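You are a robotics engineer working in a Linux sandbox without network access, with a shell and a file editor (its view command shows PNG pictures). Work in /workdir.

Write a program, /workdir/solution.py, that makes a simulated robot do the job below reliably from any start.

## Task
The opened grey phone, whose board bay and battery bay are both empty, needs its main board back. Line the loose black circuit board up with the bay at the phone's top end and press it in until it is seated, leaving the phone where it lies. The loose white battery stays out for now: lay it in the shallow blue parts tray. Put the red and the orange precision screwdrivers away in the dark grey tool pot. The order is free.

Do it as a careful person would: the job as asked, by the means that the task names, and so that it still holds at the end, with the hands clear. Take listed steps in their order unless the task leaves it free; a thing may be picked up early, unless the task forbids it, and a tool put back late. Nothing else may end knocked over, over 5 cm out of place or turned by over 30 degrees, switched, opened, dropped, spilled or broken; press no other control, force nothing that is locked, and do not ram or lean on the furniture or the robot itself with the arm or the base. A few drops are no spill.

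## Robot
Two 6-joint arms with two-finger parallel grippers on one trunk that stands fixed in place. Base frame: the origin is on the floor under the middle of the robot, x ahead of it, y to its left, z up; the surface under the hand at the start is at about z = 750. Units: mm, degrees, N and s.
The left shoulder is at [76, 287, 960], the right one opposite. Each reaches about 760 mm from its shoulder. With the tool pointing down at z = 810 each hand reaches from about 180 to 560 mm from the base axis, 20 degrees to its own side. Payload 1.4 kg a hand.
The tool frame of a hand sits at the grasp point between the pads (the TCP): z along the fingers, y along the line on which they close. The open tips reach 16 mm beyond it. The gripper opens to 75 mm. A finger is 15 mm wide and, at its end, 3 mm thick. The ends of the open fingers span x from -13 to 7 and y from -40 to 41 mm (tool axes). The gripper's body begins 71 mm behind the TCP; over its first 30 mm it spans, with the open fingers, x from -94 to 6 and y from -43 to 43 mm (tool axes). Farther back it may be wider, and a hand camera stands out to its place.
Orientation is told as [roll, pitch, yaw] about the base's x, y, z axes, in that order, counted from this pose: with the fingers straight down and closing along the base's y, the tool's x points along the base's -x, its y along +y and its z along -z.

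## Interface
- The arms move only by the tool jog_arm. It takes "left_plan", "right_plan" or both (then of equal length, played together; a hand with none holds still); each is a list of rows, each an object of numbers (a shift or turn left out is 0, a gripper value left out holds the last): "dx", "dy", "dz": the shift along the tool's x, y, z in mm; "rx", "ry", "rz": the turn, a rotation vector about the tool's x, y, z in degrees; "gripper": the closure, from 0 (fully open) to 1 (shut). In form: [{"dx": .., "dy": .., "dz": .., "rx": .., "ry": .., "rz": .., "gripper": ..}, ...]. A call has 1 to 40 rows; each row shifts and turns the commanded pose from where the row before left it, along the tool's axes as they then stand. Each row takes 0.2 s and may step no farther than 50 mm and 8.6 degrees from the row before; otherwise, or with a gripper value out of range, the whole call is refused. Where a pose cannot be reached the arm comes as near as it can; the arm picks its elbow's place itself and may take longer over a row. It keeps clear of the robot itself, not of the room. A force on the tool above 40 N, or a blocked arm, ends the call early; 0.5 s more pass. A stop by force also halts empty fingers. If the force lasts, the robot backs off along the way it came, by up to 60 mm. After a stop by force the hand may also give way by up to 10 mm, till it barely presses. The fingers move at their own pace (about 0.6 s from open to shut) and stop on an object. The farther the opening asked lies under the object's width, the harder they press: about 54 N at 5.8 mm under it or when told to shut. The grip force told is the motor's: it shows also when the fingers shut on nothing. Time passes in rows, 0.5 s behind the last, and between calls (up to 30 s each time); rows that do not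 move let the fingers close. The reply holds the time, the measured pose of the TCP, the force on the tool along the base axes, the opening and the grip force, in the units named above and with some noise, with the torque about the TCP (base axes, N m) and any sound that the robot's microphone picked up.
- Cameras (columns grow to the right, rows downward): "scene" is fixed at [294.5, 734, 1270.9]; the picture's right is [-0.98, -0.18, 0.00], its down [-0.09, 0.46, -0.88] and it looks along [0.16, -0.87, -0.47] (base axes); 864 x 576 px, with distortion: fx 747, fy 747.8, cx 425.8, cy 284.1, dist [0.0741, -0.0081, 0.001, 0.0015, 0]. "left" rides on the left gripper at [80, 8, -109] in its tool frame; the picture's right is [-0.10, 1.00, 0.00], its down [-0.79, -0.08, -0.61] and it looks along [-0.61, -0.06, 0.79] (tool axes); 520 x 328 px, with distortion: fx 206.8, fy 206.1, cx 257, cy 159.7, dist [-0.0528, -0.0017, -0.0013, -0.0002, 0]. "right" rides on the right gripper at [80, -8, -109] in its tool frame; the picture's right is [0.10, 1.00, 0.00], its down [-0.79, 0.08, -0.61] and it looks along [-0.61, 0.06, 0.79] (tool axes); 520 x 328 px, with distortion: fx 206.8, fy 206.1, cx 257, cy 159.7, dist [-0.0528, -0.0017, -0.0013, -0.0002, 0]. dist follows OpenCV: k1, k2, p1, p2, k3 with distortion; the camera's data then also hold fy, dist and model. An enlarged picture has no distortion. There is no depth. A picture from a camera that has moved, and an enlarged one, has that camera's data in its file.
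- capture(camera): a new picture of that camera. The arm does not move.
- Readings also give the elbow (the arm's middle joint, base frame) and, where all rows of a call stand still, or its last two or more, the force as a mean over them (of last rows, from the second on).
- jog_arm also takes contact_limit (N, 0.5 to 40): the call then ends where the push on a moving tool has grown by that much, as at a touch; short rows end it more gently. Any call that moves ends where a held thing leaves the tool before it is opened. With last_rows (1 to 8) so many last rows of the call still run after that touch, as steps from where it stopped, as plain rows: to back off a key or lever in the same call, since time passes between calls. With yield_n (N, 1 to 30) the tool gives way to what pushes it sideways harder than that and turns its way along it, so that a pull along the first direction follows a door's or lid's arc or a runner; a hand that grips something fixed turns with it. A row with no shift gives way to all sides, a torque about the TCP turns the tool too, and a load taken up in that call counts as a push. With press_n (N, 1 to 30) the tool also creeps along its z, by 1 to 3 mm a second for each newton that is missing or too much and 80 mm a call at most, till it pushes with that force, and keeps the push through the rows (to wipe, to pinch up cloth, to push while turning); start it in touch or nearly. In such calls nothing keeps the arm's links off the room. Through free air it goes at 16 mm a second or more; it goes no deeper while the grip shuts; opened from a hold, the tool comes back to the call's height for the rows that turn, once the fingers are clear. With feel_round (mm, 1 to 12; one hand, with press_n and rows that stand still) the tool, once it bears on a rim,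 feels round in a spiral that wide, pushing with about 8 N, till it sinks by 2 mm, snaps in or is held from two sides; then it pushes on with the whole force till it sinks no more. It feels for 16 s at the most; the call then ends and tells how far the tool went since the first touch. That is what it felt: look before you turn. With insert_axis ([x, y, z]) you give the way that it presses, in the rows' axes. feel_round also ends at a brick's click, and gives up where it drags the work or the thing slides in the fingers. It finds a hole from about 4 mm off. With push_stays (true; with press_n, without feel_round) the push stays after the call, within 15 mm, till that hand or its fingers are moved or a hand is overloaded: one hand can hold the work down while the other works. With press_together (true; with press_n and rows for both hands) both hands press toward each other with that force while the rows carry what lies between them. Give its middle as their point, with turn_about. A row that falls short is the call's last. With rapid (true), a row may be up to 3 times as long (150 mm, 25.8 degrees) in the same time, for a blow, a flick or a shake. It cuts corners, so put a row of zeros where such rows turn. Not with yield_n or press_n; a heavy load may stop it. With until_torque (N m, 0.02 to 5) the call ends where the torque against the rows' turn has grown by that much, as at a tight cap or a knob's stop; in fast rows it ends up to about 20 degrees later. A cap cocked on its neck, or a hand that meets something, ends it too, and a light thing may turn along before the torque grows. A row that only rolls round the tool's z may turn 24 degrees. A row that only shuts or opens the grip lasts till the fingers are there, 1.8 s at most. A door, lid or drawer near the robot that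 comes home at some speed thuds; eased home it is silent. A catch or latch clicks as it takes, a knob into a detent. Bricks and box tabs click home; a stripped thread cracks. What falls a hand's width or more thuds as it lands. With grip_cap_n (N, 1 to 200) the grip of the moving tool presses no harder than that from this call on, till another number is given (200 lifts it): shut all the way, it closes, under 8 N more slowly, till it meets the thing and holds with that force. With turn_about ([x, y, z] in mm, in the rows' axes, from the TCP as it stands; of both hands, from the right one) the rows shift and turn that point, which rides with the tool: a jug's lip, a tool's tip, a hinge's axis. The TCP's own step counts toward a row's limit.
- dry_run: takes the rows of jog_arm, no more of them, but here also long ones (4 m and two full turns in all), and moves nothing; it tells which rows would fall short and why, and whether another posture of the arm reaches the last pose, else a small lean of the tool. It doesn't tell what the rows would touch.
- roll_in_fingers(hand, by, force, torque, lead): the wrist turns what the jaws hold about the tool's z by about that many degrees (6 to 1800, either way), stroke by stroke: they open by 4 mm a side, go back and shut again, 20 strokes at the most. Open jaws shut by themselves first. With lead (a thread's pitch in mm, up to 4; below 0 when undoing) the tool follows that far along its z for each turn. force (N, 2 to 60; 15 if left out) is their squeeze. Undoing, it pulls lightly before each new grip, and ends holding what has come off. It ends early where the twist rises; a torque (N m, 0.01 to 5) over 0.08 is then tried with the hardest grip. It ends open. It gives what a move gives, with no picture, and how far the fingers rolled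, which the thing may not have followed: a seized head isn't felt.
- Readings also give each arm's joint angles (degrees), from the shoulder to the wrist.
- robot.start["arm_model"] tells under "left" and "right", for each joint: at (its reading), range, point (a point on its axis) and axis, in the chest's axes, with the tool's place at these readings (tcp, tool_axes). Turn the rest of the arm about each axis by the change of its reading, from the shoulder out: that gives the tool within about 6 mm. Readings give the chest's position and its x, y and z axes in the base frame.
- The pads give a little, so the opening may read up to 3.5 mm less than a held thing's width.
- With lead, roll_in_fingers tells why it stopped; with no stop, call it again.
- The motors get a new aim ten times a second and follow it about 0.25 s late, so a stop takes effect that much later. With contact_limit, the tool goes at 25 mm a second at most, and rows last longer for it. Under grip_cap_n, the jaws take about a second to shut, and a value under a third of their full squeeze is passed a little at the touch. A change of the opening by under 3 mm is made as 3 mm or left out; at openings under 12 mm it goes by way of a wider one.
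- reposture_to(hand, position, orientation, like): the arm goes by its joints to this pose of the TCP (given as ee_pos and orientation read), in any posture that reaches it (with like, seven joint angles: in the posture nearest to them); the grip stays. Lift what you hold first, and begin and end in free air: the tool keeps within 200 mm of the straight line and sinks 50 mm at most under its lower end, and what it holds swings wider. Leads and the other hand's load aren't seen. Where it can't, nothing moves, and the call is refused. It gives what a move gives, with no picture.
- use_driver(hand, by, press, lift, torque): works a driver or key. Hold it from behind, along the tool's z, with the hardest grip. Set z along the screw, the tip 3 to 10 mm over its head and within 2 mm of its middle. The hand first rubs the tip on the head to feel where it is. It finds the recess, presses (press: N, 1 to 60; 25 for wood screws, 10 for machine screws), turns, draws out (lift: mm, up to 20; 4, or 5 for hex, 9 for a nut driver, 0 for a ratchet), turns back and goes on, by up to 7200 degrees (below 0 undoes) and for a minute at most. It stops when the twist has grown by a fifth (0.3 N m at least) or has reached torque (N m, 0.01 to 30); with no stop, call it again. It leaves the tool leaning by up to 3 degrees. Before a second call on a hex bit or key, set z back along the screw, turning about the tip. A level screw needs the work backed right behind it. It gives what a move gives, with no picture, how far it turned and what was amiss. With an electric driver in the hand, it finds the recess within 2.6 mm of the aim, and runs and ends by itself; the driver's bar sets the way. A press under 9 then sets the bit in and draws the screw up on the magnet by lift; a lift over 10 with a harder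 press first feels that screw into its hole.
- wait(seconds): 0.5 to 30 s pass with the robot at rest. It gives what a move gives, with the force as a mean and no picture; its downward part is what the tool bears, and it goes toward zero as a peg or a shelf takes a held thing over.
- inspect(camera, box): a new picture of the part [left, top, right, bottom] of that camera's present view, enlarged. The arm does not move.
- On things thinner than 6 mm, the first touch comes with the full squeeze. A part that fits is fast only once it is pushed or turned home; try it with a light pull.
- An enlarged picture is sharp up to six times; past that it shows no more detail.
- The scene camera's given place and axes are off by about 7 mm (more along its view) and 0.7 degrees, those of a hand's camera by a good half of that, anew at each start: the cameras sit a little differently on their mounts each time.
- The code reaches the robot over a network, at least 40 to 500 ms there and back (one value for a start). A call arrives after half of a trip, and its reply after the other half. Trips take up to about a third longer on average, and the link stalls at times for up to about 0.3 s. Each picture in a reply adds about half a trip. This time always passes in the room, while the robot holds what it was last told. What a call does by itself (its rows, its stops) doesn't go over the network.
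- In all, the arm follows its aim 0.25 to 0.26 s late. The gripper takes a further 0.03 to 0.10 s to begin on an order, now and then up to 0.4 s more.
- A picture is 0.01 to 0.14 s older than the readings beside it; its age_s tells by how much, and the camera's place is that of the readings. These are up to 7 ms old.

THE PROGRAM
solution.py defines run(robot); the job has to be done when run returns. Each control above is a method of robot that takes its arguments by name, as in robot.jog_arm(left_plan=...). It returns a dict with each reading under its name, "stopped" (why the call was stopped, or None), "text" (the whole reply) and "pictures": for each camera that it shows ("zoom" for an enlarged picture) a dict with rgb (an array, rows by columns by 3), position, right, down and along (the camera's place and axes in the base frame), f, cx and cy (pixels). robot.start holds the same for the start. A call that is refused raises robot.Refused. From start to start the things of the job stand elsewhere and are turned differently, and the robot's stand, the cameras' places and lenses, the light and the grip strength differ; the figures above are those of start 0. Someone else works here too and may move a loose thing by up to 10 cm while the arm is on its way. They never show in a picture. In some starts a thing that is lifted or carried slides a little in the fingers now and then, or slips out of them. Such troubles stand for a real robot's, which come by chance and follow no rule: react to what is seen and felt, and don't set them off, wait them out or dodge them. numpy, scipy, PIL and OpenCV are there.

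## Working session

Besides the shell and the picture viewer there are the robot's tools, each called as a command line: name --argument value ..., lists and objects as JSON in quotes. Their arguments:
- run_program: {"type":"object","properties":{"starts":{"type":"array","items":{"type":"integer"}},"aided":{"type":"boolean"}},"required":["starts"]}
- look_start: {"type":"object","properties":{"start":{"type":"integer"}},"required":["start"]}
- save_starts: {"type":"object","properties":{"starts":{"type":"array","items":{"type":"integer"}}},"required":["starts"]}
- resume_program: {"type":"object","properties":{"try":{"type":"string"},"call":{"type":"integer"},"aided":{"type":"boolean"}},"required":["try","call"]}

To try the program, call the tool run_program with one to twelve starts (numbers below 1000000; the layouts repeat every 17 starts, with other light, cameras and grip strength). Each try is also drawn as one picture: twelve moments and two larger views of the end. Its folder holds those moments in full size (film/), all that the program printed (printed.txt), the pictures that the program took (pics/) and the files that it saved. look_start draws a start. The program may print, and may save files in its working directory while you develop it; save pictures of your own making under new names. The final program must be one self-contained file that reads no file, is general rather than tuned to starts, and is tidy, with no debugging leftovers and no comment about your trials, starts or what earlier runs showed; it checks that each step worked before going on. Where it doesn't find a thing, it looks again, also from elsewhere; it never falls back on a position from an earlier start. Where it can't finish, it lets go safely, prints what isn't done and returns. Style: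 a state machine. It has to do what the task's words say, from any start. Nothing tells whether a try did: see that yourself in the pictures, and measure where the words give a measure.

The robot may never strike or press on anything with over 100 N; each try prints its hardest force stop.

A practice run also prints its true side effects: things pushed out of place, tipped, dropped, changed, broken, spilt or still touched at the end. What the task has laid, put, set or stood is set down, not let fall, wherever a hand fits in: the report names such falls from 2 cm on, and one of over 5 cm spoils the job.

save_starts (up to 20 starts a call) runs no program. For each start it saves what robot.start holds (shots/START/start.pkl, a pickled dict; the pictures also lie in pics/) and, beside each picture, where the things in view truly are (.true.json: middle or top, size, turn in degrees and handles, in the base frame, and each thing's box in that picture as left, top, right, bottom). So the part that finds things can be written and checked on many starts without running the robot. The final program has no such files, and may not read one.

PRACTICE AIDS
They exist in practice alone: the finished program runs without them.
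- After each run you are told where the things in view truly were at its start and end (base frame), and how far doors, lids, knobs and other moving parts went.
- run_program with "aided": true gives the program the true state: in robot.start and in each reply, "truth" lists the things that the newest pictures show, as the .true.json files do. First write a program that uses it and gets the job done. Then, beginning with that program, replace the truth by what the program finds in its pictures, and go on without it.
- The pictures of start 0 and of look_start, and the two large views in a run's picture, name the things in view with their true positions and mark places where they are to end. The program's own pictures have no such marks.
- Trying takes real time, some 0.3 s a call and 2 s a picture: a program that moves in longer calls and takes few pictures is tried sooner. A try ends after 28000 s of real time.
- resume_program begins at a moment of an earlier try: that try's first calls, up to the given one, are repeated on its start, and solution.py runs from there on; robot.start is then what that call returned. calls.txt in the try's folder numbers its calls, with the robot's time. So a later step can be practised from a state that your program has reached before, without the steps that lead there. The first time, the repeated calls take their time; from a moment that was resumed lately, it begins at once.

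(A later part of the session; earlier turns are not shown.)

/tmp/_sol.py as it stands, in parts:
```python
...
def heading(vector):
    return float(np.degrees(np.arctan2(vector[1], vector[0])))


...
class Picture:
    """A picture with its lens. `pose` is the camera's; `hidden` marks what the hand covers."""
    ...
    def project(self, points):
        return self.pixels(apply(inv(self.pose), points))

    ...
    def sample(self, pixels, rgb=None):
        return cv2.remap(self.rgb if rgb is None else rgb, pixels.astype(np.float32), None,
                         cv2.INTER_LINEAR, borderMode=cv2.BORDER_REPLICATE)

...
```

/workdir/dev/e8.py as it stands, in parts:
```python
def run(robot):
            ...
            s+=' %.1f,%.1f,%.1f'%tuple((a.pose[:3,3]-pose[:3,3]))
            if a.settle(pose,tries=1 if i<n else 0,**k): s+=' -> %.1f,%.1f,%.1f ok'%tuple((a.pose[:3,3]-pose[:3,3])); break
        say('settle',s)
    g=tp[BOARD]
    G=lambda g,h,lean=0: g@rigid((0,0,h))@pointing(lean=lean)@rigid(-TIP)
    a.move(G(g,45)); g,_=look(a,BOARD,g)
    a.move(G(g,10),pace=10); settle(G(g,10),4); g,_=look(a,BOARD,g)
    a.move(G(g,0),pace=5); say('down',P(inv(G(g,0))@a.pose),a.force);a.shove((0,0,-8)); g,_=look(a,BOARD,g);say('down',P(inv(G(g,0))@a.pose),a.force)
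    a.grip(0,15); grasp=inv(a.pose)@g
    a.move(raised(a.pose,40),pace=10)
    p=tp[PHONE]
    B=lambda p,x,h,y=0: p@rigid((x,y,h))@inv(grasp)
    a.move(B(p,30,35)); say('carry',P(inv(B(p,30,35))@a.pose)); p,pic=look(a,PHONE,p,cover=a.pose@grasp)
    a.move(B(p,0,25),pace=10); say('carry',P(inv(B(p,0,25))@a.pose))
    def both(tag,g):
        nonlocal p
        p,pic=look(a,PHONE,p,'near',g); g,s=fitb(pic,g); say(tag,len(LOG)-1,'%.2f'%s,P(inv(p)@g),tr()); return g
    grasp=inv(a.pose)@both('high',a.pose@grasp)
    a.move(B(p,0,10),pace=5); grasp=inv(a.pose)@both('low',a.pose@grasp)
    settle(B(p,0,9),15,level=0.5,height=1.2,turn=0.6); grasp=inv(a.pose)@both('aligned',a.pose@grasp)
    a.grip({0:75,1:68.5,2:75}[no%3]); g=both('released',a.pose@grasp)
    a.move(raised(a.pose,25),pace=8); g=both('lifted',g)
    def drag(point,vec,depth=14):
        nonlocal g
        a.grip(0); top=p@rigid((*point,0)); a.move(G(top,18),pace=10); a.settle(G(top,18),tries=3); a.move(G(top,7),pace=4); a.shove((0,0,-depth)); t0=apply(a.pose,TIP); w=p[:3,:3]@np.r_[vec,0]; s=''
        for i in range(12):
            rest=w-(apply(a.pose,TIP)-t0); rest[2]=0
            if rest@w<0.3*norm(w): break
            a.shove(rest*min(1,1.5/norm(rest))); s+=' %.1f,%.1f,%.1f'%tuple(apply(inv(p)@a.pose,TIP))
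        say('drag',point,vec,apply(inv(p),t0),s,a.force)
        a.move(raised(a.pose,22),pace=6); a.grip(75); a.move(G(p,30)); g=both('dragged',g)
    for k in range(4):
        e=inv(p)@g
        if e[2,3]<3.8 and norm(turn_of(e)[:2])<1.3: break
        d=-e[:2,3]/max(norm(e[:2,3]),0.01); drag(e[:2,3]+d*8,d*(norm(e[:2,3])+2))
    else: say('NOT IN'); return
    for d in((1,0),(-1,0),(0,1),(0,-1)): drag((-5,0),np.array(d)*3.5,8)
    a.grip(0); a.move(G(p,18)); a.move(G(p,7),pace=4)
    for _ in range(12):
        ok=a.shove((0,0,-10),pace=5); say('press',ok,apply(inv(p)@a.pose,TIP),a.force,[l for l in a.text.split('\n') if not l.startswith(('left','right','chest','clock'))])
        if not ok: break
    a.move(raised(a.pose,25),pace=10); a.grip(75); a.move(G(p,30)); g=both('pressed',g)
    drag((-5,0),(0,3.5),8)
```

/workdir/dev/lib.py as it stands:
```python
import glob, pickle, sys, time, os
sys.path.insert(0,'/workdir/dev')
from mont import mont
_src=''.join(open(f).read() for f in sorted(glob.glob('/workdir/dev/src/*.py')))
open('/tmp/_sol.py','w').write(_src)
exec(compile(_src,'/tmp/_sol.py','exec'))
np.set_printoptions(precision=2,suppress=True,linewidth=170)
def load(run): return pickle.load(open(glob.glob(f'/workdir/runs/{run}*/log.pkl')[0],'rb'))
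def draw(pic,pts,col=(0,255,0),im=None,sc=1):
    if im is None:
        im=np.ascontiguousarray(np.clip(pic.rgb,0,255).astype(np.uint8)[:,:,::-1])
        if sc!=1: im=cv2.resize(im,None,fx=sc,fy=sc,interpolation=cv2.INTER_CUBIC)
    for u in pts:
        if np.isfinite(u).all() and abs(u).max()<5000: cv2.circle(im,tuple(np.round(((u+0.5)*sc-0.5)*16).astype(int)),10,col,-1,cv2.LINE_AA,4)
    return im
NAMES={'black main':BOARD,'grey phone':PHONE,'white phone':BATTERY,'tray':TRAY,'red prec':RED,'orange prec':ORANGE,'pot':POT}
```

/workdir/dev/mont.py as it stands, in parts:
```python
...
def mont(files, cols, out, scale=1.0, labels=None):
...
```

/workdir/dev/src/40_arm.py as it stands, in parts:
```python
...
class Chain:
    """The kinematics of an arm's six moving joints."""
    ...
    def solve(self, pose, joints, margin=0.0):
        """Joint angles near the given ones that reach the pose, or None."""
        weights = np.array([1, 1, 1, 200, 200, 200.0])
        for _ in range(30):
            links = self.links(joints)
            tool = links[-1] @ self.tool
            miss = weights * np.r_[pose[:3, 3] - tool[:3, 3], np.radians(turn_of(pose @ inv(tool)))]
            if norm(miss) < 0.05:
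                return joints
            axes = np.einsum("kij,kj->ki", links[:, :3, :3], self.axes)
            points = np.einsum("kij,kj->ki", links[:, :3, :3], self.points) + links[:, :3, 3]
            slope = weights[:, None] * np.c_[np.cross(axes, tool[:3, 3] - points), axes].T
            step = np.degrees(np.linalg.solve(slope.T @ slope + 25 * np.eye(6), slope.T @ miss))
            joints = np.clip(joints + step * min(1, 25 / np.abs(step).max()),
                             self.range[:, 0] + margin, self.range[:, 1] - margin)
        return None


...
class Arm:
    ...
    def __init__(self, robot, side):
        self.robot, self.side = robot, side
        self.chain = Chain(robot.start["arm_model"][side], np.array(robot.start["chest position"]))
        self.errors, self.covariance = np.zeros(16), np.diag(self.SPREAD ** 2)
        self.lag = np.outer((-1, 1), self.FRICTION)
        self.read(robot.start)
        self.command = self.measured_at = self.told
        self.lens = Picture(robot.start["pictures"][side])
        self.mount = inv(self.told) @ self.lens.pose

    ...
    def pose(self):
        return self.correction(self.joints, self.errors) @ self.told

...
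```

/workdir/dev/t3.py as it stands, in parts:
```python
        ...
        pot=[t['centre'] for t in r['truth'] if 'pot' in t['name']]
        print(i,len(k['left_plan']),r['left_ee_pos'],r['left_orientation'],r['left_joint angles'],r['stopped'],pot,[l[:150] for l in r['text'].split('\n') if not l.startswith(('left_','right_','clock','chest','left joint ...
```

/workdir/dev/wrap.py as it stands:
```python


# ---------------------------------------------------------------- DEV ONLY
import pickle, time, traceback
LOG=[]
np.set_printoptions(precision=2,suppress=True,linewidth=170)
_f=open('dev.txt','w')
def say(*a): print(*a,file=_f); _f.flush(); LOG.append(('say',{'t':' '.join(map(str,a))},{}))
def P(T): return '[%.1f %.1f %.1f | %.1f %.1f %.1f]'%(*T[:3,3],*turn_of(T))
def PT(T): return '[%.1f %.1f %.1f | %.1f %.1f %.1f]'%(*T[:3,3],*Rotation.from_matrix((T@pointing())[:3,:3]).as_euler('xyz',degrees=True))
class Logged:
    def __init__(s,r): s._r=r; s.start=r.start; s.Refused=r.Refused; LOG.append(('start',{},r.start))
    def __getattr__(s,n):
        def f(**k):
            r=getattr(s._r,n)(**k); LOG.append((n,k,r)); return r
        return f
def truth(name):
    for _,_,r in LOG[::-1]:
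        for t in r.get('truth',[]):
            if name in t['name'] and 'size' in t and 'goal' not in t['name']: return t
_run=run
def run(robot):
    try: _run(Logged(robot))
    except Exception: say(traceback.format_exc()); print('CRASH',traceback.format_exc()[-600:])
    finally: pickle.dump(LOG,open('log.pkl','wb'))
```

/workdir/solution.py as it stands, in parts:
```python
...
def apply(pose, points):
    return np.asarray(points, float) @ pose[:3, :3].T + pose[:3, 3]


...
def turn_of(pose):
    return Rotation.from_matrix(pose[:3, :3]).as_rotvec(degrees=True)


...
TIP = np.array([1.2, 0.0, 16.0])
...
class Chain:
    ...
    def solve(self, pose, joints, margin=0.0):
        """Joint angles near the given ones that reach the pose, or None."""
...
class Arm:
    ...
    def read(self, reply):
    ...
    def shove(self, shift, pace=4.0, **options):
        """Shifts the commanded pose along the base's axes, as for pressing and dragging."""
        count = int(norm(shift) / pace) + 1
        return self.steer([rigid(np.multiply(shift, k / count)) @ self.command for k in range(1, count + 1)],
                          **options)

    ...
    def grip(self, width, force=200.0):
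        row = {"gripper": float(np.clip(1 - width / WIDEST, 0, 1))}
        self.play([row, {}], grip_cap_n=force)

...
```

View /workdir/start0/pics/000_scene.png

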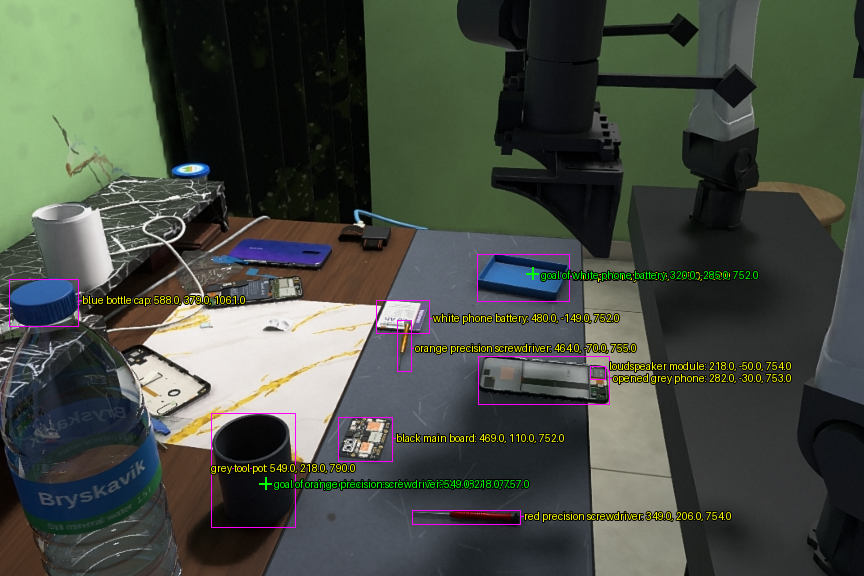

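```bash
cd /workdir; cat dev/v1.py; cat dev/mont.py; ls shots/0 shots/0/pics; python3 -c "
import json
d=json.load(open('shots/0/pics/000_scene.true.json'))
print(json.dumps(d)[:3500])"; cat runs/010_start17/dev.txt | cut -c1-260
```

```text
from lib import *
run=sys.argv[1]
L=load(run); T=pickle.load(open(glob.glob(f'runs/{run}*/T.pkl')[0],'rb'))
ims=[];lab=[]
for i,(n,k,r) in enumerate(L):
    if 'thing' not in k or k['thing']=='pot': continue
    part=NAMES[k['thing']]; pic=Picture(r['pictures']['zoom'])
    t0=time.time()
    d=norm(pic.pose[:3,3]-T[k['thing']])
    m=match(part,pic,T[k['thing']][:2],35,part.grain*0.6,np.arange(0,360,6))
    t1=time.time()
    sc,pose=m[0]
    cam=pic.pose
    def place(v):
        return inv(cam)@pose@rigid(v[:3],v[3:])
    f=fit_contour(pic,part.contour,place,np.diag(np.array([4,4,10,3,3,4.])**2),4)
    t2=time.time()
    im=draw(pic,pic.project(apply(pose,part.contour.points)),(0,0,255))
    im=draw(pic,pic.pixels(apply(place(f.values),part.contour.points)),(0,255,0),im)
    print(i,k['thing'],'d %.0f score %.2f'%(d,sc),'err',apply(pose,[*part.middle,0])[:2]-T[k['thing']][:2],'yaw %.0f'%yaw_of(pose),'sup %.2f shown %.2f'%(f.support,f.shown),f.values,np.sqrt(np.diag(f.covariance)),'%.2f %.2f'%(t1-t0,t2-t1))
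    ims.append(im); lab.append(i)
mont(ims,4,'view/a.png',0.9,lab)
import cv2, numpy as np, sys
def mont(files, cols, out, scale=1.0, labels=None):
    ims=[cv2.imread(f) if isinstance(f,str) else f for f in files]
    h=max(i.shape[0] for i in ims); w=max(i.shape[1] for i in ims)
    rows=(len(ims)+cols-1)//cols
    M=np.zeros((rows*h,cols*w,3),np.uint8)
    for k,i in enumerate(ims):
        i=i.copy()
        if labels: cv2.putText(i,str(labels[k]),(5,20),0,0.6,(0,255,255),2)
        M[k//cols*h:k//cols*h+i.shape[0],k%cols*w:k%cols*w+i.shape[1]]=i
    if scale!=1: M=cv2.resize(M,None,fx=scale,fy=scale,interpolation=cv2.INTER_AREA if scale<1 else cv2.INTER_CUBIC)
    cv2.imwrite(out,M)
shots/0:
pics
start.pkl

shots/0/pics:
000_left.json
000_left.png
000_left.true.json
000_right.json
000_right.png
000_right.true.json
000_scene.json
000_scene.png
000_scene.true.json
{"time_s": 0.0, "things": [{"name": "red precision screwdriver", "centre": [349.0, 206.0, 754.0], "size": [11.0, 11.0, 102.0], "yaw": -90.0, "tilt": 88, "foot_top_z": [745.0, 762.0], "box": [412, 510, 520, 524]}, {"name": "grey tool pot", "centre": [549.0, 218.0, 790.0], "size": [70.0, 68.0, 80.0], "yaw": 36.0, "tilt": 0, "foot_top_z": [750.0, 830.0], "box": [211, 413, 295, 527]}, {"name": "orange precision screwdriver", "centre": [464.0, -70.0, 755.0], "size": [11.0, 11.0, 102.0], "yaw": -8.0, "tilt": 85, "foot_top_z": [744.0, 767.0], "box": [397, 320, 411, 371]}, {"name": "white phone battery", "centre": [480.0, -149.0, 752.0], "size": [62.0, 75.0, 4.0], "yaw": 0.0, "tilt": 0, "foot_top_z": [750.0, 754.0], "box": [376, 300, 429, 333]}, {"name": "blue parts tray", "top": [320.0, -285.0, 752.0], "size": [108.0, 83.0], "yaw": -15.0}, {"name": "opened grey phone", "centre": [282.0, -30.0, 753.0], "size": [72.0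, 151.0, 6.0], "yaw": -90.0, "tilt": 0, "foot_top_z": [750.0, 756.0], "box": [478, 356, 609, 404]}, {"name": "loudspeaker module", "centre": [218.0, -50.0, 754.0], "size": [25.0, 16.0, 3.0], "yaw": -90.0, "tilt": 0, "foot_top_z": [753.0, 756.0], "box": [590, 366, 605, 379]}, {"name": "blue parts tray", "centre": [320.0, -285.0, 758.0], "size": [120.0, 95.0, 16.0], "yaw": -11.0, "tilt": 0, "foot_top_z": [750.0, 766.0], "box": [477, 254, 569, 301]}, {"name": "black main board", "centre": [469.0, 110.0, 752.0], "size": [65.0, 44.0, 4.0], "yaw": -90.0, "tilt": 0, "foot_top_z": [750.0, 754.0], "box": [338, 417, 392, 461]}, {"name": "blue bottle cap", "centre": [588.0, 379.0, 1061.0], "size": [34.0, 34.0, 14.0], "yaw": -50.0, "tilt": 0, "foot_top_z": [1054.0, 1068.0], "box": [9, 279, 78, 326]}]}
settle  0.3,-0.5,0.0 -> 0.3,-0.5,0.0 ok
down [1.5 1.4 0.8 | -0.1 0.6 0.0] [-0.4  1.6  1.5]
down [1.5 2.1 0.8 | -0.1 0.7 0.1] [1.7 1.5 4.9]
carry [0.1 0.0 0.4 | 0.0 0.1 -0.1]
carry [0.4 0.9 1.8 | -0.2 0.0 -0.3]
high 22 0.88 [-0.5 3.8 22.4 | 0.3 -0.1 0.2] ([331.0, -26.0, 773.0], -90.0, 1, [771.0, 776.0], [282.0, -30.0, 753.0])
low 25 0.86 [2.2 -1.8 12.7 | -0.0 -0.4 -0.0] ([334.0, -31.0, 764.0], -90.0, 0, [761.0, 766.0], [282.0, -30.0, 753.0])
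settle  1.9,-1.7,4.3 1.8,-0.0,-0.7 -1.4,1.1,-0.6 0.7,0.5,0.9 -> 0.1,-0.3,1.0 ok
aligned 32 0.85 [-0.1 -0.8 9.3 | -0.0 -0.0 -0.2] ([332.0, -30.0, 760.0], -90.0, 0, [758.0, 762.0], [282.0, -30.0, 753.0])
released 35 0.83 [0.8 -0.3 5.7 | -0.0 -0.2 -0.0] ([332.0, -30.0, 756.0], -90.0, 0, [754.0, 759.0], [282.0, -30.0, 753.0])
lifted 38 0.75 [0.8 -0.3 5.6 | -0.1 0.1 -0.0] ([332.0, -30.0, 756.0], -90.0, 0, [754.0, 759.0], [282.0, -30.0, 753.0])
drag [-6.62  2.73] [-2.62  1.08] [-8.39  4.05  5.98]  -9.1,3.3,6.7 -8.8,3.6,6.5 -9.6,3.0,6.5 -9.4,3.2,6.6 -8.9,3.8,6.5 -9.7,3.4,6.3 -9.8,3.5,6.3 -9.9,3.5,6.3 -9.7,3.8,6.4 -9.6,3.6,6.2 -9.6,3.8,6.2 -9.9,3.7,6.4 [ 5.2 -4.4  6.6]
dragged 63 0.74 [0.1 -0.6 5.3 | 0.1 0.3 0.3] ([332.0, -30.0, 756.0], -90.0, 0, [754.0, 759.0], [282.0, -30.0, 753.0])
drag [-1.69  7.17] [-0.6   2.56] [-2.71  5.87  6.63]  -1.9,6.5,6.7 -2.0,6.3,6.8 -2.5,5.7,7.0 -1.8,6.4,6.7 -1.7,6.7,6.8 -1.6,6.7,6.8 -1.9,6.7,6.8 -2.1,6.6,6.7 -2.2,7.0,6.4 -2.4,7.1,6.5 -2.3,7.2,6.5 -2.3,7.3,6.6 [ 4.  -4.5  6.4]
86 near phone 0.68 0.30 [333.9 -36.0 750.0 | 0.0 0.0 -2.1]
dragged 87 0.74 [-1.6 -0.4 5.6 | 0.0 0.3 0.8] ([332.0, -30.0, 756.0], -89.0, 0, [754.0, 759.0], [282.0, -30.0, 753.0])
drag [6.18 1.37] [3.59 0.8 ] [5.49 0.12 6.47]  6.0,0.3,6.5 6.0,0.5,6.4 6.2,0.6,6.4 6.7,0.5,6.4 7.1,0.6,6.5 7.3,0.8,6.5 7.6,0.8,6.5 7.7,1.0,6.5 7.9,0.9,6.3 8.0,1.0,6.3 8.0,1.0,6.4 8.1,1.0,6.4 [-5.1  3.1  7.6]
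dragged 110 0.74 [-1.7 -0.3 5.7 | -0.1 0.0 0.5] ([332.0, -30.0, 756.0], -90.0, 0, [754.0, 759.0], [282.0, -30.0, 753.0])
drag [6.24 0.95] [3.65 0.56] [4.5  0.92 5.97]  5.0,1.2,6.1 5.7,1.4,6.6 5.8,1.3,6.5 6.0,1.3,6.4 6.2,1.6,6.2 6.4,1.7,6.2 6.6,1.8,6.1 6.8,1.8,6.3 6.8,1.7,6.4 6.9,1.8,6.4 7.0,1.8,6.4 7.0,1.8,6.5 [-6.1  4.2  7.9]
dragged 132 0.77 [-1.3 -0.7 5.8 | -0.1 -0.0 -0.3] ([333.0, -30.0, 756.0], -90.0, 0, [754.0, 759.0], [282.0, -30.0, 753.0])
NOT IN
```

```bash
cd /workdir; python3 - <<'E'
s=open('dev/e8.py').read()
s=s.replace("a.grip({0:75,1:68.5,2:75}[no%3])","a.grip(75)")
s=s.replace("if e[2,3]<3.8 and norm(turn_of(e)[:2])<1.3: break","if e[2,3]<6.5 and norm(turn_of(e)[:2])<1.3: break")
s=s.replace("    for d in((1,0),(-1,0),(0,1),(0,-1)): drag((-5,0),np.array(d)*3.5,8)\n","")
s=s.replace("for _ in range(12):\n        ok=a.shove((0,0,-10),pace=5); say('press',ok,apply(inv(p)@a.pose,TIP),a.force,","for _ in range(16):\n        ok=a.shove((0,0,-8),pace=4); say('press',ok,apply(inv(p)@a.pose,TIP),a.force,a.chain.solve(a.command,a.joints)-a.joints,")
s=s.replace("    drag((-5,0),(0,3.5),8)\n","")
s=s.replace("a.grip(0,15)","a.grip(0,20)")
open('dev/e9.py','w').write(s)
E
cat dev/src/*.py dev/e9.py dev/wrap.py > solution.py
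```

```text
(no output)
```

run_program --starts '[17,26]' --aided true

```text
start 17: the program ran to its end; ended at 74 s after 55 calls; force stops 0; side effects: none; picture: runs/011_start17/film.png
truly, at the start (base frame, mm): red precision screwdriver middle [349.0, 206.0, 754.0], turned -90.0 degrees; grey tool pot middle [549.0, 218.0, 790.0], turned 36.0 degrees; orange precision screwdriver middle [464.0, -71.0, 755.0], turned -8.0 degrees; white phone battery middle [480.0, -149.0, 752.0], turned 0.0 degrees; blue parts tray top [320.0, -285.0, 752.0], turned -15.0 degrees; opened grey phone middle [282.0, -30.0, 753.0], turned -90.0 degrees; loudspeaker module middle [218.0, -50.0, 754.0], turned -90.0 degrees; blue parts tray middle [320.0, -285.0, 758.0], turned -11.0 degrees; blue bottle cap middle [588.0, 379.0, 1061.0], turned -50.0 degrees; large water bottle middle [588.0, 379.0, 907.0], turned -50.0 degrees; black main board middle [469.0, 110.0, 752.0], turned -90.0 degrees; short side strap middle [572.0, -359.0, 757.0]; used tissue wad middle [646.0, -101.0, 753.0]
truly, at the end (base frame, mm): red precision screwdriver middle [349.0, 206.0, 754.0], turned -90.0 degrees; grey tool pot middle [549.0, 218.0, 790.0], turned 36.0 degrees; orange precision screwdriver middle [464.0, -71.0, 755.0], turned -8.0 degrees; white phone battery middle [480.0, -149.0, 752.0], turned 0.0 degrees; blue parts tray top [320.0, -285.0, 752.0], turned -15.0 degrees; opened grey phone middle [282.0, -32.0, 753.0], turned -89.0 degrees; black main board middle [332.0, -31.0, 755.0], turned -90.0 degrees; grey phone power key middle [315.0, -67.0, 754.0], slid to -0.0 (shut 0.0, open 1.0); loudspeaker module middle [218.0, -53.0, 754.0],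 turned -89.0 degrees; blue parts tray middle [320.0, -285.0, 758.0], turned -11.0 degrees; used tissue wad middle [646.0, -101.0, 753.0]; green main board middle [666.0, -200.0, 755.0], turned 112.0 degrees; short side strap middle [572.0, -359.0, 757.0]; black head mount plate middle [574.0, -395.0, 758.0], turned -86.0 degrees; opened black phone middle [709.0, -183.0, 753.0], turned 112.0 degrees; black phone battery middle [719.0, -179.0, 755.0], turned 112.0 degrees
truly, parts that move: grey phone power key slides from 0 (shut) to 1 (open) mm: -0 at the start, -0 to -0 on the way, -0 at the end

start 26: the program ran to its end; ended at 111 s after 75 calls; force stops 0; side effects: none; picture: runs/011_start26/film.png
truly, at the start (base frame, mm): red precision screwdriver middle [299.0, 156.0, 754.0], turned -90.0 degrees; grey tool pot middle [502.0, 164.0, 790.0], turned 50.0 degrees; orange precision screwdriver middle [414.0, -121.0, 755.0], turned -8.0 degrees; white phone battery middle [430.0, -199.0, 752.0], turned 0.0 degrees; blue parts tray top [386.0, -320.0, 752.0], turned -26.0 degrees; opened grey phone middle [232.0, -80.0, 753.0], turned -90.0 degrees; loudspeaker module middle [168.0, -100.0, 754.0], turned -90.0 degrees; black main board middle [419.0, 60.0, 752.0], turned -90.0 degrees; blue parts tray middle [386.0, -320.0, 758.0], turned -23.0 degrees; blue bottle cap middle [538.0, 329.0, 1061.0], turned -50.0 degrees; large water bottle middle [538.0, 329.0, 907.0], turned -50.0 degrees; used tissue wad middle [596.0, -151.0, 753.0]; short side strap middle [522.0, -409.0, 757.0]; green main board middle [616.0, -250.0, 755.0], turned 112.0 degrees
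truly, at the end (base frame, mm): red precision screwdriver middle [299.0, 156.0, 754.0], turned -90.0 degrees; grey tool pot middle [502.0, 164.0, 790.0], turned 50.0 degrees; orange precision screwdriver middle [414.0, -121.0, 755.0], turned -8.0 degrees; white phone battery middle [430.0, -199.0, 752.0], turned 0.0 degrees; blue parts tray top [386.0, -320.0, 752.0], turned -26.0 degrees; opened grey phone middle [231.0, -81.0, 753.0], turned -90.0 degrees; black main board middle [281.0, -81.0, 755.0], turned -90.0 degrees; loudspeaker module middle [167.0, -100.0, 754.0], turned -90.0 degrees; blue parts tray middle [386.0, -320.0, 758.0], turned -23.0 degrees; used tissue wad middle [596.0, -151.0, 753.0]; green main board middle [616.0, -250.0, 755.0], turned 112.0 degrees; short side strap middle [522.0, -409.0, 757.0]; black head mount plate middle [524.0, -445.0, 758.0], turned -86.0 degrees; opened black phone middle [659.0, -233.0, 753.0], turned 112.0 degrees; black phone battery middle [669.0, -229.0, 755.0], turned 112.0 degrees; fingerprint sensor middle [693.0, -136.0, 751.0], turned -65.0 degrees
```

```bash
cd /workdir; cut -c1-330 runs/011_start17/dev.txt; echo; cut -c1-330 runs/011_start26/dev.txt
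```

```text
settle  2.0,-0.6,-0.3 -1.1,0.3,-1.3 -> 0.5,0.1,1.2 ok
down [2.5 1.4 1.4 | -0.2 0.5 0.1] [-0.7 -0.2  1.5]
down [2.3 1.9 1.0 | -0.2 0.5 0.1] [1.  0.7 5.2]
carry [0.2 -0.3 0.9 | -0.1 0.1 -0.1]
carry [-0.6 1.1 0.8 | -0.2 0.0 0.1]
high 24 0.92 [1.0 3.2 23.5 | 0.5 -0.1 -0.1] ([333.0, -26.0, 774.0], -90.0, 1, [772.0, 777.0], [282.0, -30.0, 753.0])
low 27 0.85 [-0.6 1.1 9.6 | 0.5 -0.2 -0.2] ([331.0, -28.0, 761.0], -90.0, 1, [758.0, 763.0], [282.0, -30.0, 753.0])
settle  -0.8,1.1,1.0 1.5,-0.8,0.1 -0.9,0.7,-0.7 -1.6,1.1,0.7 1.0,-0.1,1.9 0.6,-0.2,0.3 -> 0.4,0.0,0.6 ok
aligned 36 0.84 [0.1 -0.8 9.0 | -0.1 0.4 -1.2] ([331.0, -31.0, 760.0], -90.0, 1, [757.0, 762.0], [282.0, -31.0, 753.0])
39 near phone 0.59 0.33 [333.4 -34.3 750.0 | 0.0 0.0 1.3]
released 40 0.78 [-0.5 -2.0 5.6 | -0.0 -0.1 -3.6] ([332.0, -30.0, 756.0], -90.0, 0, [754.0, 759.0], [282.0, -31.0, 753.0])
43 near phone 0.61 0.28 [333.9 -34.5 750.0 | 0.0 0.0 1.1]
lifted 44 0.74 [-0.7 -1.8 6.1 | 0.0 0.0 -3.4] ([332.0, -30.0, 756.0], -90.0, 0, [754.0, 759.0], [282.0, -31.0, 753.0])
press True [-0.33 -0.11  6.7 ] [ 0.3 -1.3  4.8] [-0.19  1.76  0.02 -0.98  0.21  0.06] []
press True [-0.56 -0.2   6.4 ] [0.1 0.3 8.1] [-0.19  2.57  0.38 -2.21  0.29  0.06] []
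press True [-1.62 -1.34  5.92] [-4.5  3.7 11.1] [-0.3   3.49  0.47 -3.14  0.5  -0.04] []
press True [-1.29 -1.24  5.42] [-6.   6.5 14.4] [-0.18  4.13  1.04 -4.57  0.72  0.09] []
press True [-2.04 -1.78  5.03] [-4.7  5.4 16.1] [-0.1   4.86  1.44 -5.88  1.22  0.27] []
press True [-1.93 -1.8   4.64] [-4.7  6.2 20.5] [ 0.05  5.59  1.87 -7.23  1.58  0.43] []
press True [-1.78 -1.93  4.35] [-4.   5.5 22.2] [ 0.14  6.51  1.97 -8.31  1.8   0.42] []
press True [-2.09 -1.54  3.12] [-4.2  5.9 26.1] [ 0.18  7.04  2.55 -9.92  1.89  0.48] ['heard: snap']
press True [-2.09 -1.68  2.73] [-3.8  7.5 28.1] [  0.34   7.92   2.66 -11.03   2.31   0.64] []
press True [-2.45 -1.32  1.75] [-1.8  5.  30.6] [  0.58   8.67   2.78 -12.24   2.95   0.9 ] []
press True [-3.56 -0.36 -1.79] [-3.3  8.  33.9] [  0.55   9.1    2.96 -13.48   2.91   0.89] []
press True [-3.64 -0.53 -2.1 ] [-3.9  8.8 35.5] [  0.58   9.93   3.18 -14.81   3.06   0.94] []
press True [-8.87  4.45  5.87] [-0.9  2.2  5.2] [  0.83  11.92   2.82 -17.98   3.8    1.2 ] []
press True [-8.97  4.35  5.47] [-1.8  3.2  8.5] [  0.81  13.13   2.33 -18.69   3.81   1.18] []
press True [-8.97  4.45  4.97] [-3.1  4.6 11.7] [  0.82  14.36   1.74 -19.34   3.81   1.19] []
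press True [-9.18  4.35  4.47] [-3.   5.6 14. ] [  0.8   15.63   1.08 -19.95   3.81   1.16] []
84 near phone 0.66 0.24 [334.7 -32.7 750.0 | 0.0 0.0 0.8]
pressed 85 0.84 [-0.7 -1.8 5.4 | -0.3 0.4 -3.0] ([332.0, -31.0, 755.0], -90.0, 0, [753.0, 757.0], [282.0, -32.0, 753.0])

settle  -1.0,-0.4,0.8 -1.6,0.6,-1.1 -2.2,-0.5,-0.3 -> 0.3,0.7,-0.2 ok
down [-0.1 -0.5 -0.9 | -0.1 -0.1 0.0] [-1.9 -0.9  1.6]
down [-1.0 -0.5 0.8 | 0.1 -0.2 -0.0] [-1.3 -0.5  5. ]
carry [1.0 0.5 0.2 | 0.5 0.1 -0.0]
carry [-1.7 0.5 0.7 | 0.2 -0.1 0.4]
high 25 0.94 [1.7 1.2 23.2 | -0.0 -0.4 -0.4] ([284.0, -78.0, 774.0], -90.0, 0, [772.0, 776.0], [232.0, -80.0, 753.0])
28 near phone 0.60 0.36 [286.5 -75.4 750.0 | 0.0 0.0 2.0]
low 29 0.92 [1.1 -0.0 8.8 | -0.0 0.1 0.1] ([282.0, -80.0, 761.0], -90.0, 0, [758.0, 763.0], [232.0, -80.0, 753.0])
settle  1.2,0.0,-0.0 -1.2,1.7,-1.5 0.6,1.0,-0.3 -0.1,-1.5,2.1 0.8,1.3,-2.4 -0.8,-0.0,0.3 0.2,-0.9,0.2 -> 0.3,-0.3,-0.4 ok
aligned 39 0.92 [0.3 -0.8 8.8 | 0.1 0.1 -0.0] ([281.0, -80.0, 760.0], -90.0, 0, [757.0, 762.0], [231.0, -80.0, 753.0])
released 42 0.84 [0.5 -0.8 5.5 | -0.3 -1.8 0.0] ([281.0, -80.0, 756.0], -90.0, 0, [754.0, 759.0], [231.0, -80.0, 753.0])
lifted 45 0.79 [0.5 -0.8 5.5 | -0.3 -2.1 -0.0] ([281.0, -80.0, 756.0], -90.0, 0, [754.0, 759.0], [231.0, -80.0, 753.0])
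drag [-3.86  5.89] [-1.62  2.47] [-3.61  5.19  6.1 ]  -3.8,5.1,6.2 -3.6,5.3,6.2 -3.9,5.0,6.2 -3.9,5.1,6.2 -4.2,4.9,6.2 -4.1,5.2,6.3 -3.5,5.5,6.3 -4.0,5.5,6.2 -4.4,5.3,6.1 -4.1,5.7,6.1 -3.8,6.0,6.1 -4.1,5.9,6.2 [ 3.5 -3.4  6.6]
dragged 68 0.72 [0.2 -0.4 5.3 | 0.2 -0.0 0.6] ([281.0, -80.0, 756.0], -89.0, 0, [754.0, 759.0], [231.0, -80.0, 753.0])
press True [-0.42  0.06  7.03] [ 0.8 -0.2  4.8] [-0.03  1.44  0.75 -1.59 -0.17 -0.13] []
press True [-0.63 -0.37  6.52] [0.  0.9 8.6] [-0.07  2.29  0.99 -2.6  -0.11 -0.07] []
press True [-0.28 -0.4   6.1 ] [-0.7  2.6 10.9] [ 0.02  3.13  1.25 -3.69  0.02  0.01] []
press True [-0.42 -0.52  5.68] [-1.7  4.5 12.7] [ 0.06  4.05  1.36 -4.69  0.16  0.04] []
press True [-0.15 -0.45  4.88] [-2.6  4.9 18.1] [ 0.33  4.69  1.82 -5.99  0.77  0.3 ] []
press True [-0.53 -0.66  4.45] [-1.5  5.2 19. ] [ 0.36  5.6   1.93 -7.05  0.99  0.42] []
press True [-0.55 -0.81  3.69] [-1.5  6.1 21.8] [ 0.49  6.51  1.91 -7.96  1.35  0.54] []
press True [-0.39 -0.48  2.64] [-2.2  8.8 25.9] [ 0.65  7.24  2.16 -9.19  1.68  0.71] ['heard: snap']
press True [-0.53 -0.68  2.23] [-3.1  8.1 26.9] [  0.66   8.22   2.14 -10.2    1.76   0.71] []
press True [-0.49 -1.04  1.78] [-2.7  8.8 30.6] [  0.77   8.41   3.49 -12.49   2.1    0.87] []
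press True [-1.93  0.53 -2.55] [-1.9  7.5 32.1] [  0.82   9.     3.15 -13.28   2.33   0.96] []
press True [-2.07  0.35 -3.06] [-2.1  9.4 35.3] [  1.09   9.52   3.76 -14.91   3.1    1.35] []
press False [-8.58  7.41  7.1 ] [-0.3  1.3  1.8] [0. 0. 0. 0. 0. 0.] ['stops so far: 1', 'stopped in row 3 (left hand): the arm was blocked (hand on something outside); the commanded pose is now the measured one']
pressed 102 0.79 [0.6 -0.6 4.1 | -0.2 -0.1 0.4] ([281.0, -81.0, 755.0], -90.0, 0, [753.0, 757.0], [231.0, -81.0, 753.0])
```

```bash
cd /workdir; cat > dev/s1.py <<'E'
from lib import *
import json
for s in range(17):
    T={}
    for c in('scene','left','right'):
        for t in json.load(open(f'shots/{s}/pics/000_{c}.true.json'))['things']:
            if 'centre' in t: T[t['name']]=t
    g=lambda n:[ (np.array(v['centre'][:2]),v['yaw']) for k,v in T.items() if n in k][0] if any(n in k for k in T) else (np.zeros(2),0)
    pot,bot,bat,tray=g('pot')[0],g('bottle')[0],g('white phone')[0],g('tray')
    print(s,'pot',pot,'bottle-pot',bot-pot,'pot-board',pot-(bat+(-11,259)),'tray',tray[0],tray[1],'tray-bat',tray[0]-bat)
L=load('007_start19')
print([(i,n,k.get('camera'),k.get('thing')) for i,(n,k,r) in enumerate(L) if r.get('pictures')])
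ims=[];lab=[]
for s in (19,20,25,26,28,30):
    L=load(f'007_start{s}')
    for i,(n,k,r) in enumerate(L):
        if n=='capture' and k['camera']=='left' and len([l for l in lab if l.startswith(str(s))])<1: ims.append(r['pictures']['left']['rgb'][:,:,::-1]); lab.append(f'{s} {i}')
mont(ims,3,'view/a.png',1,lab)
E
cd dev; python3 - <<'E'
import os; os.chdir('/workdir'); import sys; sys.path.insert(0,'dev'); exec(open('dev/s1.py').read())
E
```

```text
0 pot [549. 218.] bottle-pot [ 39. 161.] pot-board [ 80. 108.] tray [ 320. -285.] -11.0 tray-bat [-160. -136.]
1 pot [625. 311.] bottle-pot [-37. 118.] pot-board [156. 151.] tray [ 396. -222.] 76.0 tray-bat [ -84. -123.]
2 pot [604. 237.] bottle-pot [ 34. 192.] pot-board [85. 77.] tray [ 423. -151.] 103.0 tray-bat [-107.  -52.]
3 pot [485. 334.] bottle-pot [ 53. 145.] pot-board [ 66. 124.] tray [ 399. -137.] 0.0 tray-bat [-31. -88.]
4 pot [734. 286.] bottle-pot [-734. -286.] pot-board [115. 126.] tray [ 533. -227.] -137.0 tray-bat [ -97. -128.]
5 pot [480. 243.] bottle-pot [ 58. 186.] pot-board [61. 83.] tray [ 324. -246.] -142.0 tray-bat [-106. -147.]
6 pot [588. 258.] bottle-pot [ 50. 121.] pot-board [ 69. 148.] tray [ 329. -238.] -175.0 tray-bat [-201.  -89.]
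7 pot [486. 320.] bottle-pot [ 52. 159.] pot-board [ 67. 110.] tray [ 258. -124.] 159.0 tray-bat [-172.  -75.]
8 pot [602. 167.] bottle-pot [-14. 162.] pot-board [133. 107.] tray [ 299. -297.] -60.0 tray-bat [-181.  -98.]
9 pot [502. 164.] bottle-pot [ 36. 165.] pot-board [ 83. 104.] tray [ 386. -320.] -23.0 tray-bat [ -44. -121.]
10 pot [733. 230.] bottle-pot [-733. -230.] pot-board [164. 120.] tray [ 392. -188.] -82.0 tray-bat [-188.  -39.]
11 pot [735. 345.] bottle-pot [-735. -345.] pot-board [216. 135.] tray [377. -94.] 92.0 tray-bat [-153.  -45.]
12 pot [585. 201.] bottle-pot [  3. 128.] pot-board [116. 141.] tray [ 310. -340.] -71.0 tray-bat [-170. -141.]
13 pot [596. 254.] bottle-pot [ 42. 125.] pot-board [ 77. 144.] tray [ 407. -206.] -40.0 tray-bat [-123.  -57.]
14 pot [567. 181.] bottle-pot [ 21. 198.] pot-board [98. 71.] tray [ 332. -296.] -81.0 tray-bat [-148. -147.]
15 pot [518. 208.] bottle-pot [ 20. 171.] pot-board [99. 98.] tray [ 301. -267.] -74.0 tray-bat [-129. -118.]
16 pot [530. 299.] bottle-pot [ 58. 130.] pot-board [ 61. 139.] tray [ 313. -138.] 44.0 tray-bat [-167.  -39.]
[(0, 'start', None, None), (4, 'capture', 'left', None), (5, 'inspect', 'left', None), (6, 'capture', 'right', None), (7, 'inspect', 'right', None), (8, 'inspect', 'left', 'black main'), (9, 'inspect', 'left', 'grey phone'), (10, 'inspect', 'right', 'white phone'), (11, 'inspect', 'right', 'tray'), (12, 'inspect', 'left', 'pot'), (13, 'inspect', 'left', 'red prec'), (14, 'inspect', 'right', 'orange prec'), (18, 'inspect', 'left', 'grey phone'), (20, 'inspect', 'left', 'grey phone'), (22, 'inspect', 'left', 'grey phone'), (26, 'inspect', 'left', 'black main'), (28, 'inspect', 'left', 'black main'), (30, 'inspect', 'left', 'black main'), (33, 'inspect', 'left', 'red prec'), (35, 'inspect',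 'left', 'red prec'), (38, 'inspect', 'left', 'pot'), (39, 'capture', 'left', None), (41, 'inspect', 'left', 'pot'), (42, 'capture', 'left', None), (45, 'inspect', 'right', 'white phone'), (47, 'inspect', 'right', 'white phone'), (49, 'inspect', 'right', 'orange prec'), (51, 'inspect', 'right', 'orange prec'), (54, 'inspect', 'right', 'grey phone'), (56, 'inspect', 'right', 'grey phone'), (60, 'inspect', 'right', 'tray')]
```

View /workdir/view/a.png

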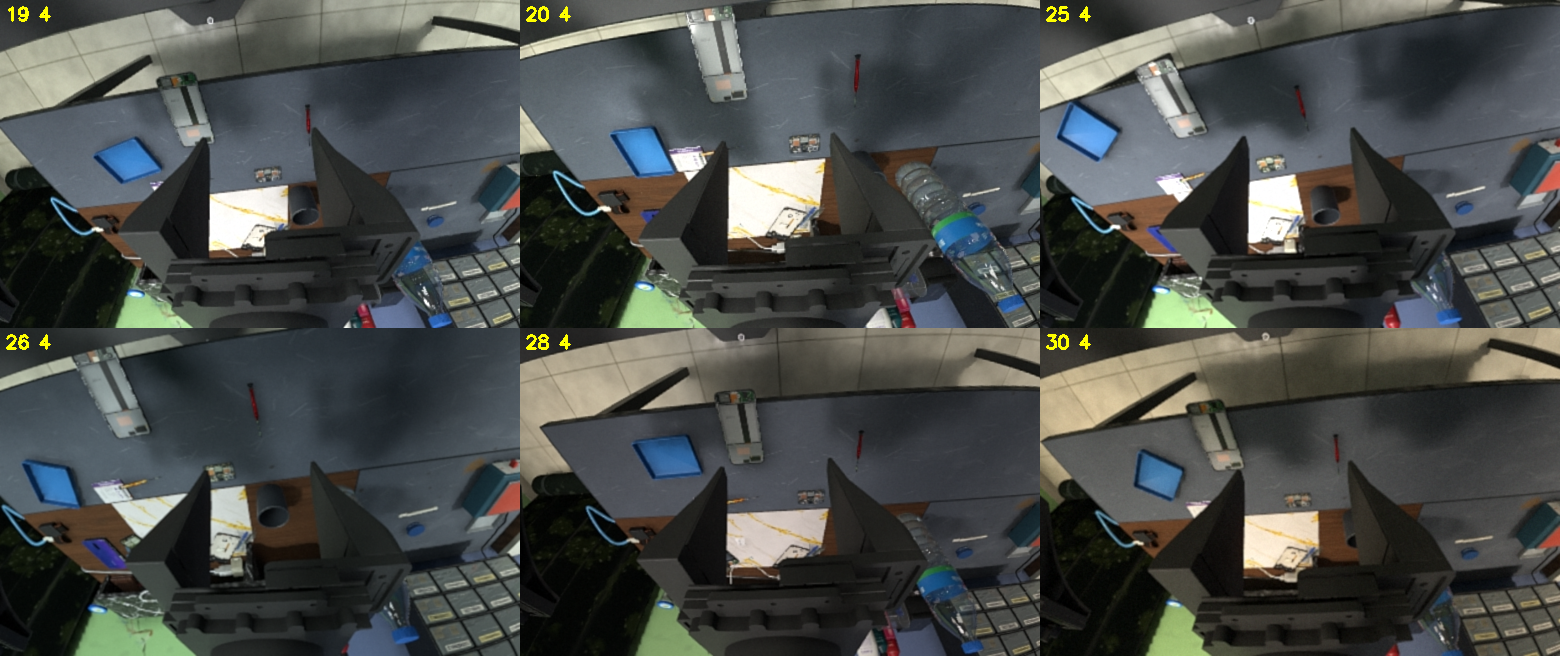

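```bash
cd /workdir; cat > dev/s2.py <<'E'
from lib import *
ims=[];lab=[]
for s in (17,19,20,25,26,28,30):
    L=load(f'007_start{s}')
    for i,(n,k,r) in enumerate(L):
        if k.get('thing')=='pot' and len(ims)<16 and (i>20 or s in(19,26)): ims.append(r['pictures']['zoom']['rgb'][:,:,::-1]); lab.append(f'{s} {i}')
mont(ims,4,'view/a.png',0.75,lab)
E
python3 dev/s2.py
```

```text
(no output)
```

View /workdir/view/a.png

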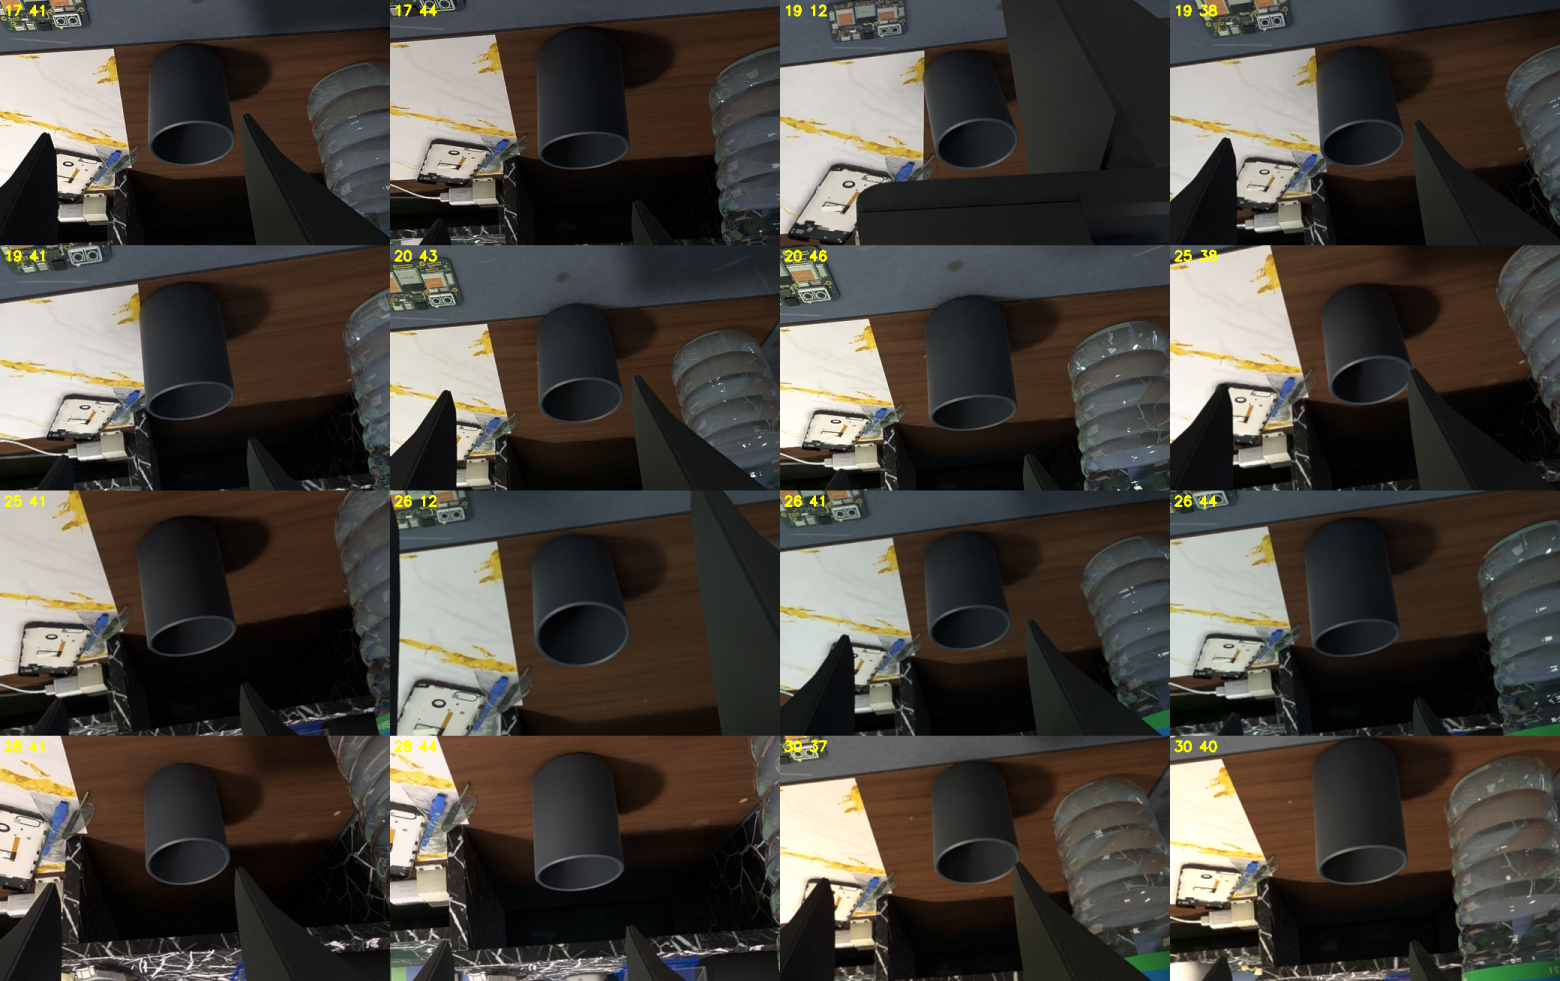

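```bash
cd /workdir; cat > dev/s3.py <<'E'
from lib import *
import re
X=[];Y=[]
for run in('011_start17','011_start26'):
    L=load(run); st=L[0][2]; ch=Chain(st['arm_model']['left'],np.array(st['chest position']))
    for i,(n,k,r) in enumerate(L):
        if n=='say' and k['t'].startswith('press True'):
            dq=np.array(re.findall(r'\[([^\]]*)\]',k['t'])[2].split(),float); r=L[i-1][2]
            q=np.array(r['left_joint angles'])[ch.used]; F=np.array(r['left_wrist_force']); M=np.array(r['left_moment'])
            if dq[1]>9.95: continue
            links=ch.links(q); tool=links[-1]@ch.tool
            axes=np.einsum("kij,kj->ki", links[:, :3, :3], ch.axes); pts=np.einsum("kij,kj->ki", links[:, :3, :3], ch.points) + links[:, :3, 3]
            tau=-(np.cross(axes,tool[:3,3]-pts)@F/1000+axes@M)
            X.append(dq);Y.append(tau)
    print(q, np.cross(axes,apply(tool,TIP)-pts)[:,2])
X=np.array(X);Y=np.array(Y)
for j in range(6): print(j,np.polyfit(X[:,j],Y[:,j],1),np.corrcoef(X[:,j],Y[:,j])[0,1])
# bottle label
ims=[]
for s,b in((20,(538,479)),(28,(638,479)),(26,(538,329)),(17,(588,379))):
    L=load(f'007_start{s}')
    for i,(n,k,r) in enumerate(L):
        if n=='capture' and k['camera']=='left':
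            pic=Picture(r['pictures']['left']); d=pic.pose[:2,3]-b; d/=norm(d)
            zs=np.arange(1070,749,-1.); an=np.radians(np.arange(-75,76,2.)+heading(d))
            pts=np.stack(np.broadcast_arrays(b[0]+43*np.cos(an)[None],b[1]+43*np.sin(an)[None],zs[:,None]),-1)
            im=pic.sample(pic.project(pts))[:,:,::-1].astype(np.uint8).copy()
            for z in range(800,1060,50): cv2.putText(im,'-%d'%z,(0,int(1070-z)+3),0,0.3,(0,255,255))
            ims.append(im)
mont(ims,12,'view/a.png',1.6)
E
python3 dev/s3.py
```

```text
[45.3 55.7 71.9 57.3 87.2 46.9] [  -0.   -403.87 -184.25   45.44  -39.74   -0.78]
[52.8 56.3 72.1 54.  82.8 54.2] [  -0.   -411.97 -192.3    36.94  -59.14    1.77]
0 [1.21 0.14] 0.9064010728132365
1 [ 1.36 -0.55] 0.9898604108831696
2 [1.05 0.12] 0.8689919075309354
3 [ 0.2  -0.44] 0.8881980541032963
4 [0.17 0.21] 0.8996820979796577
5 [0.18 0.1 ] 0.7171306137827378
```

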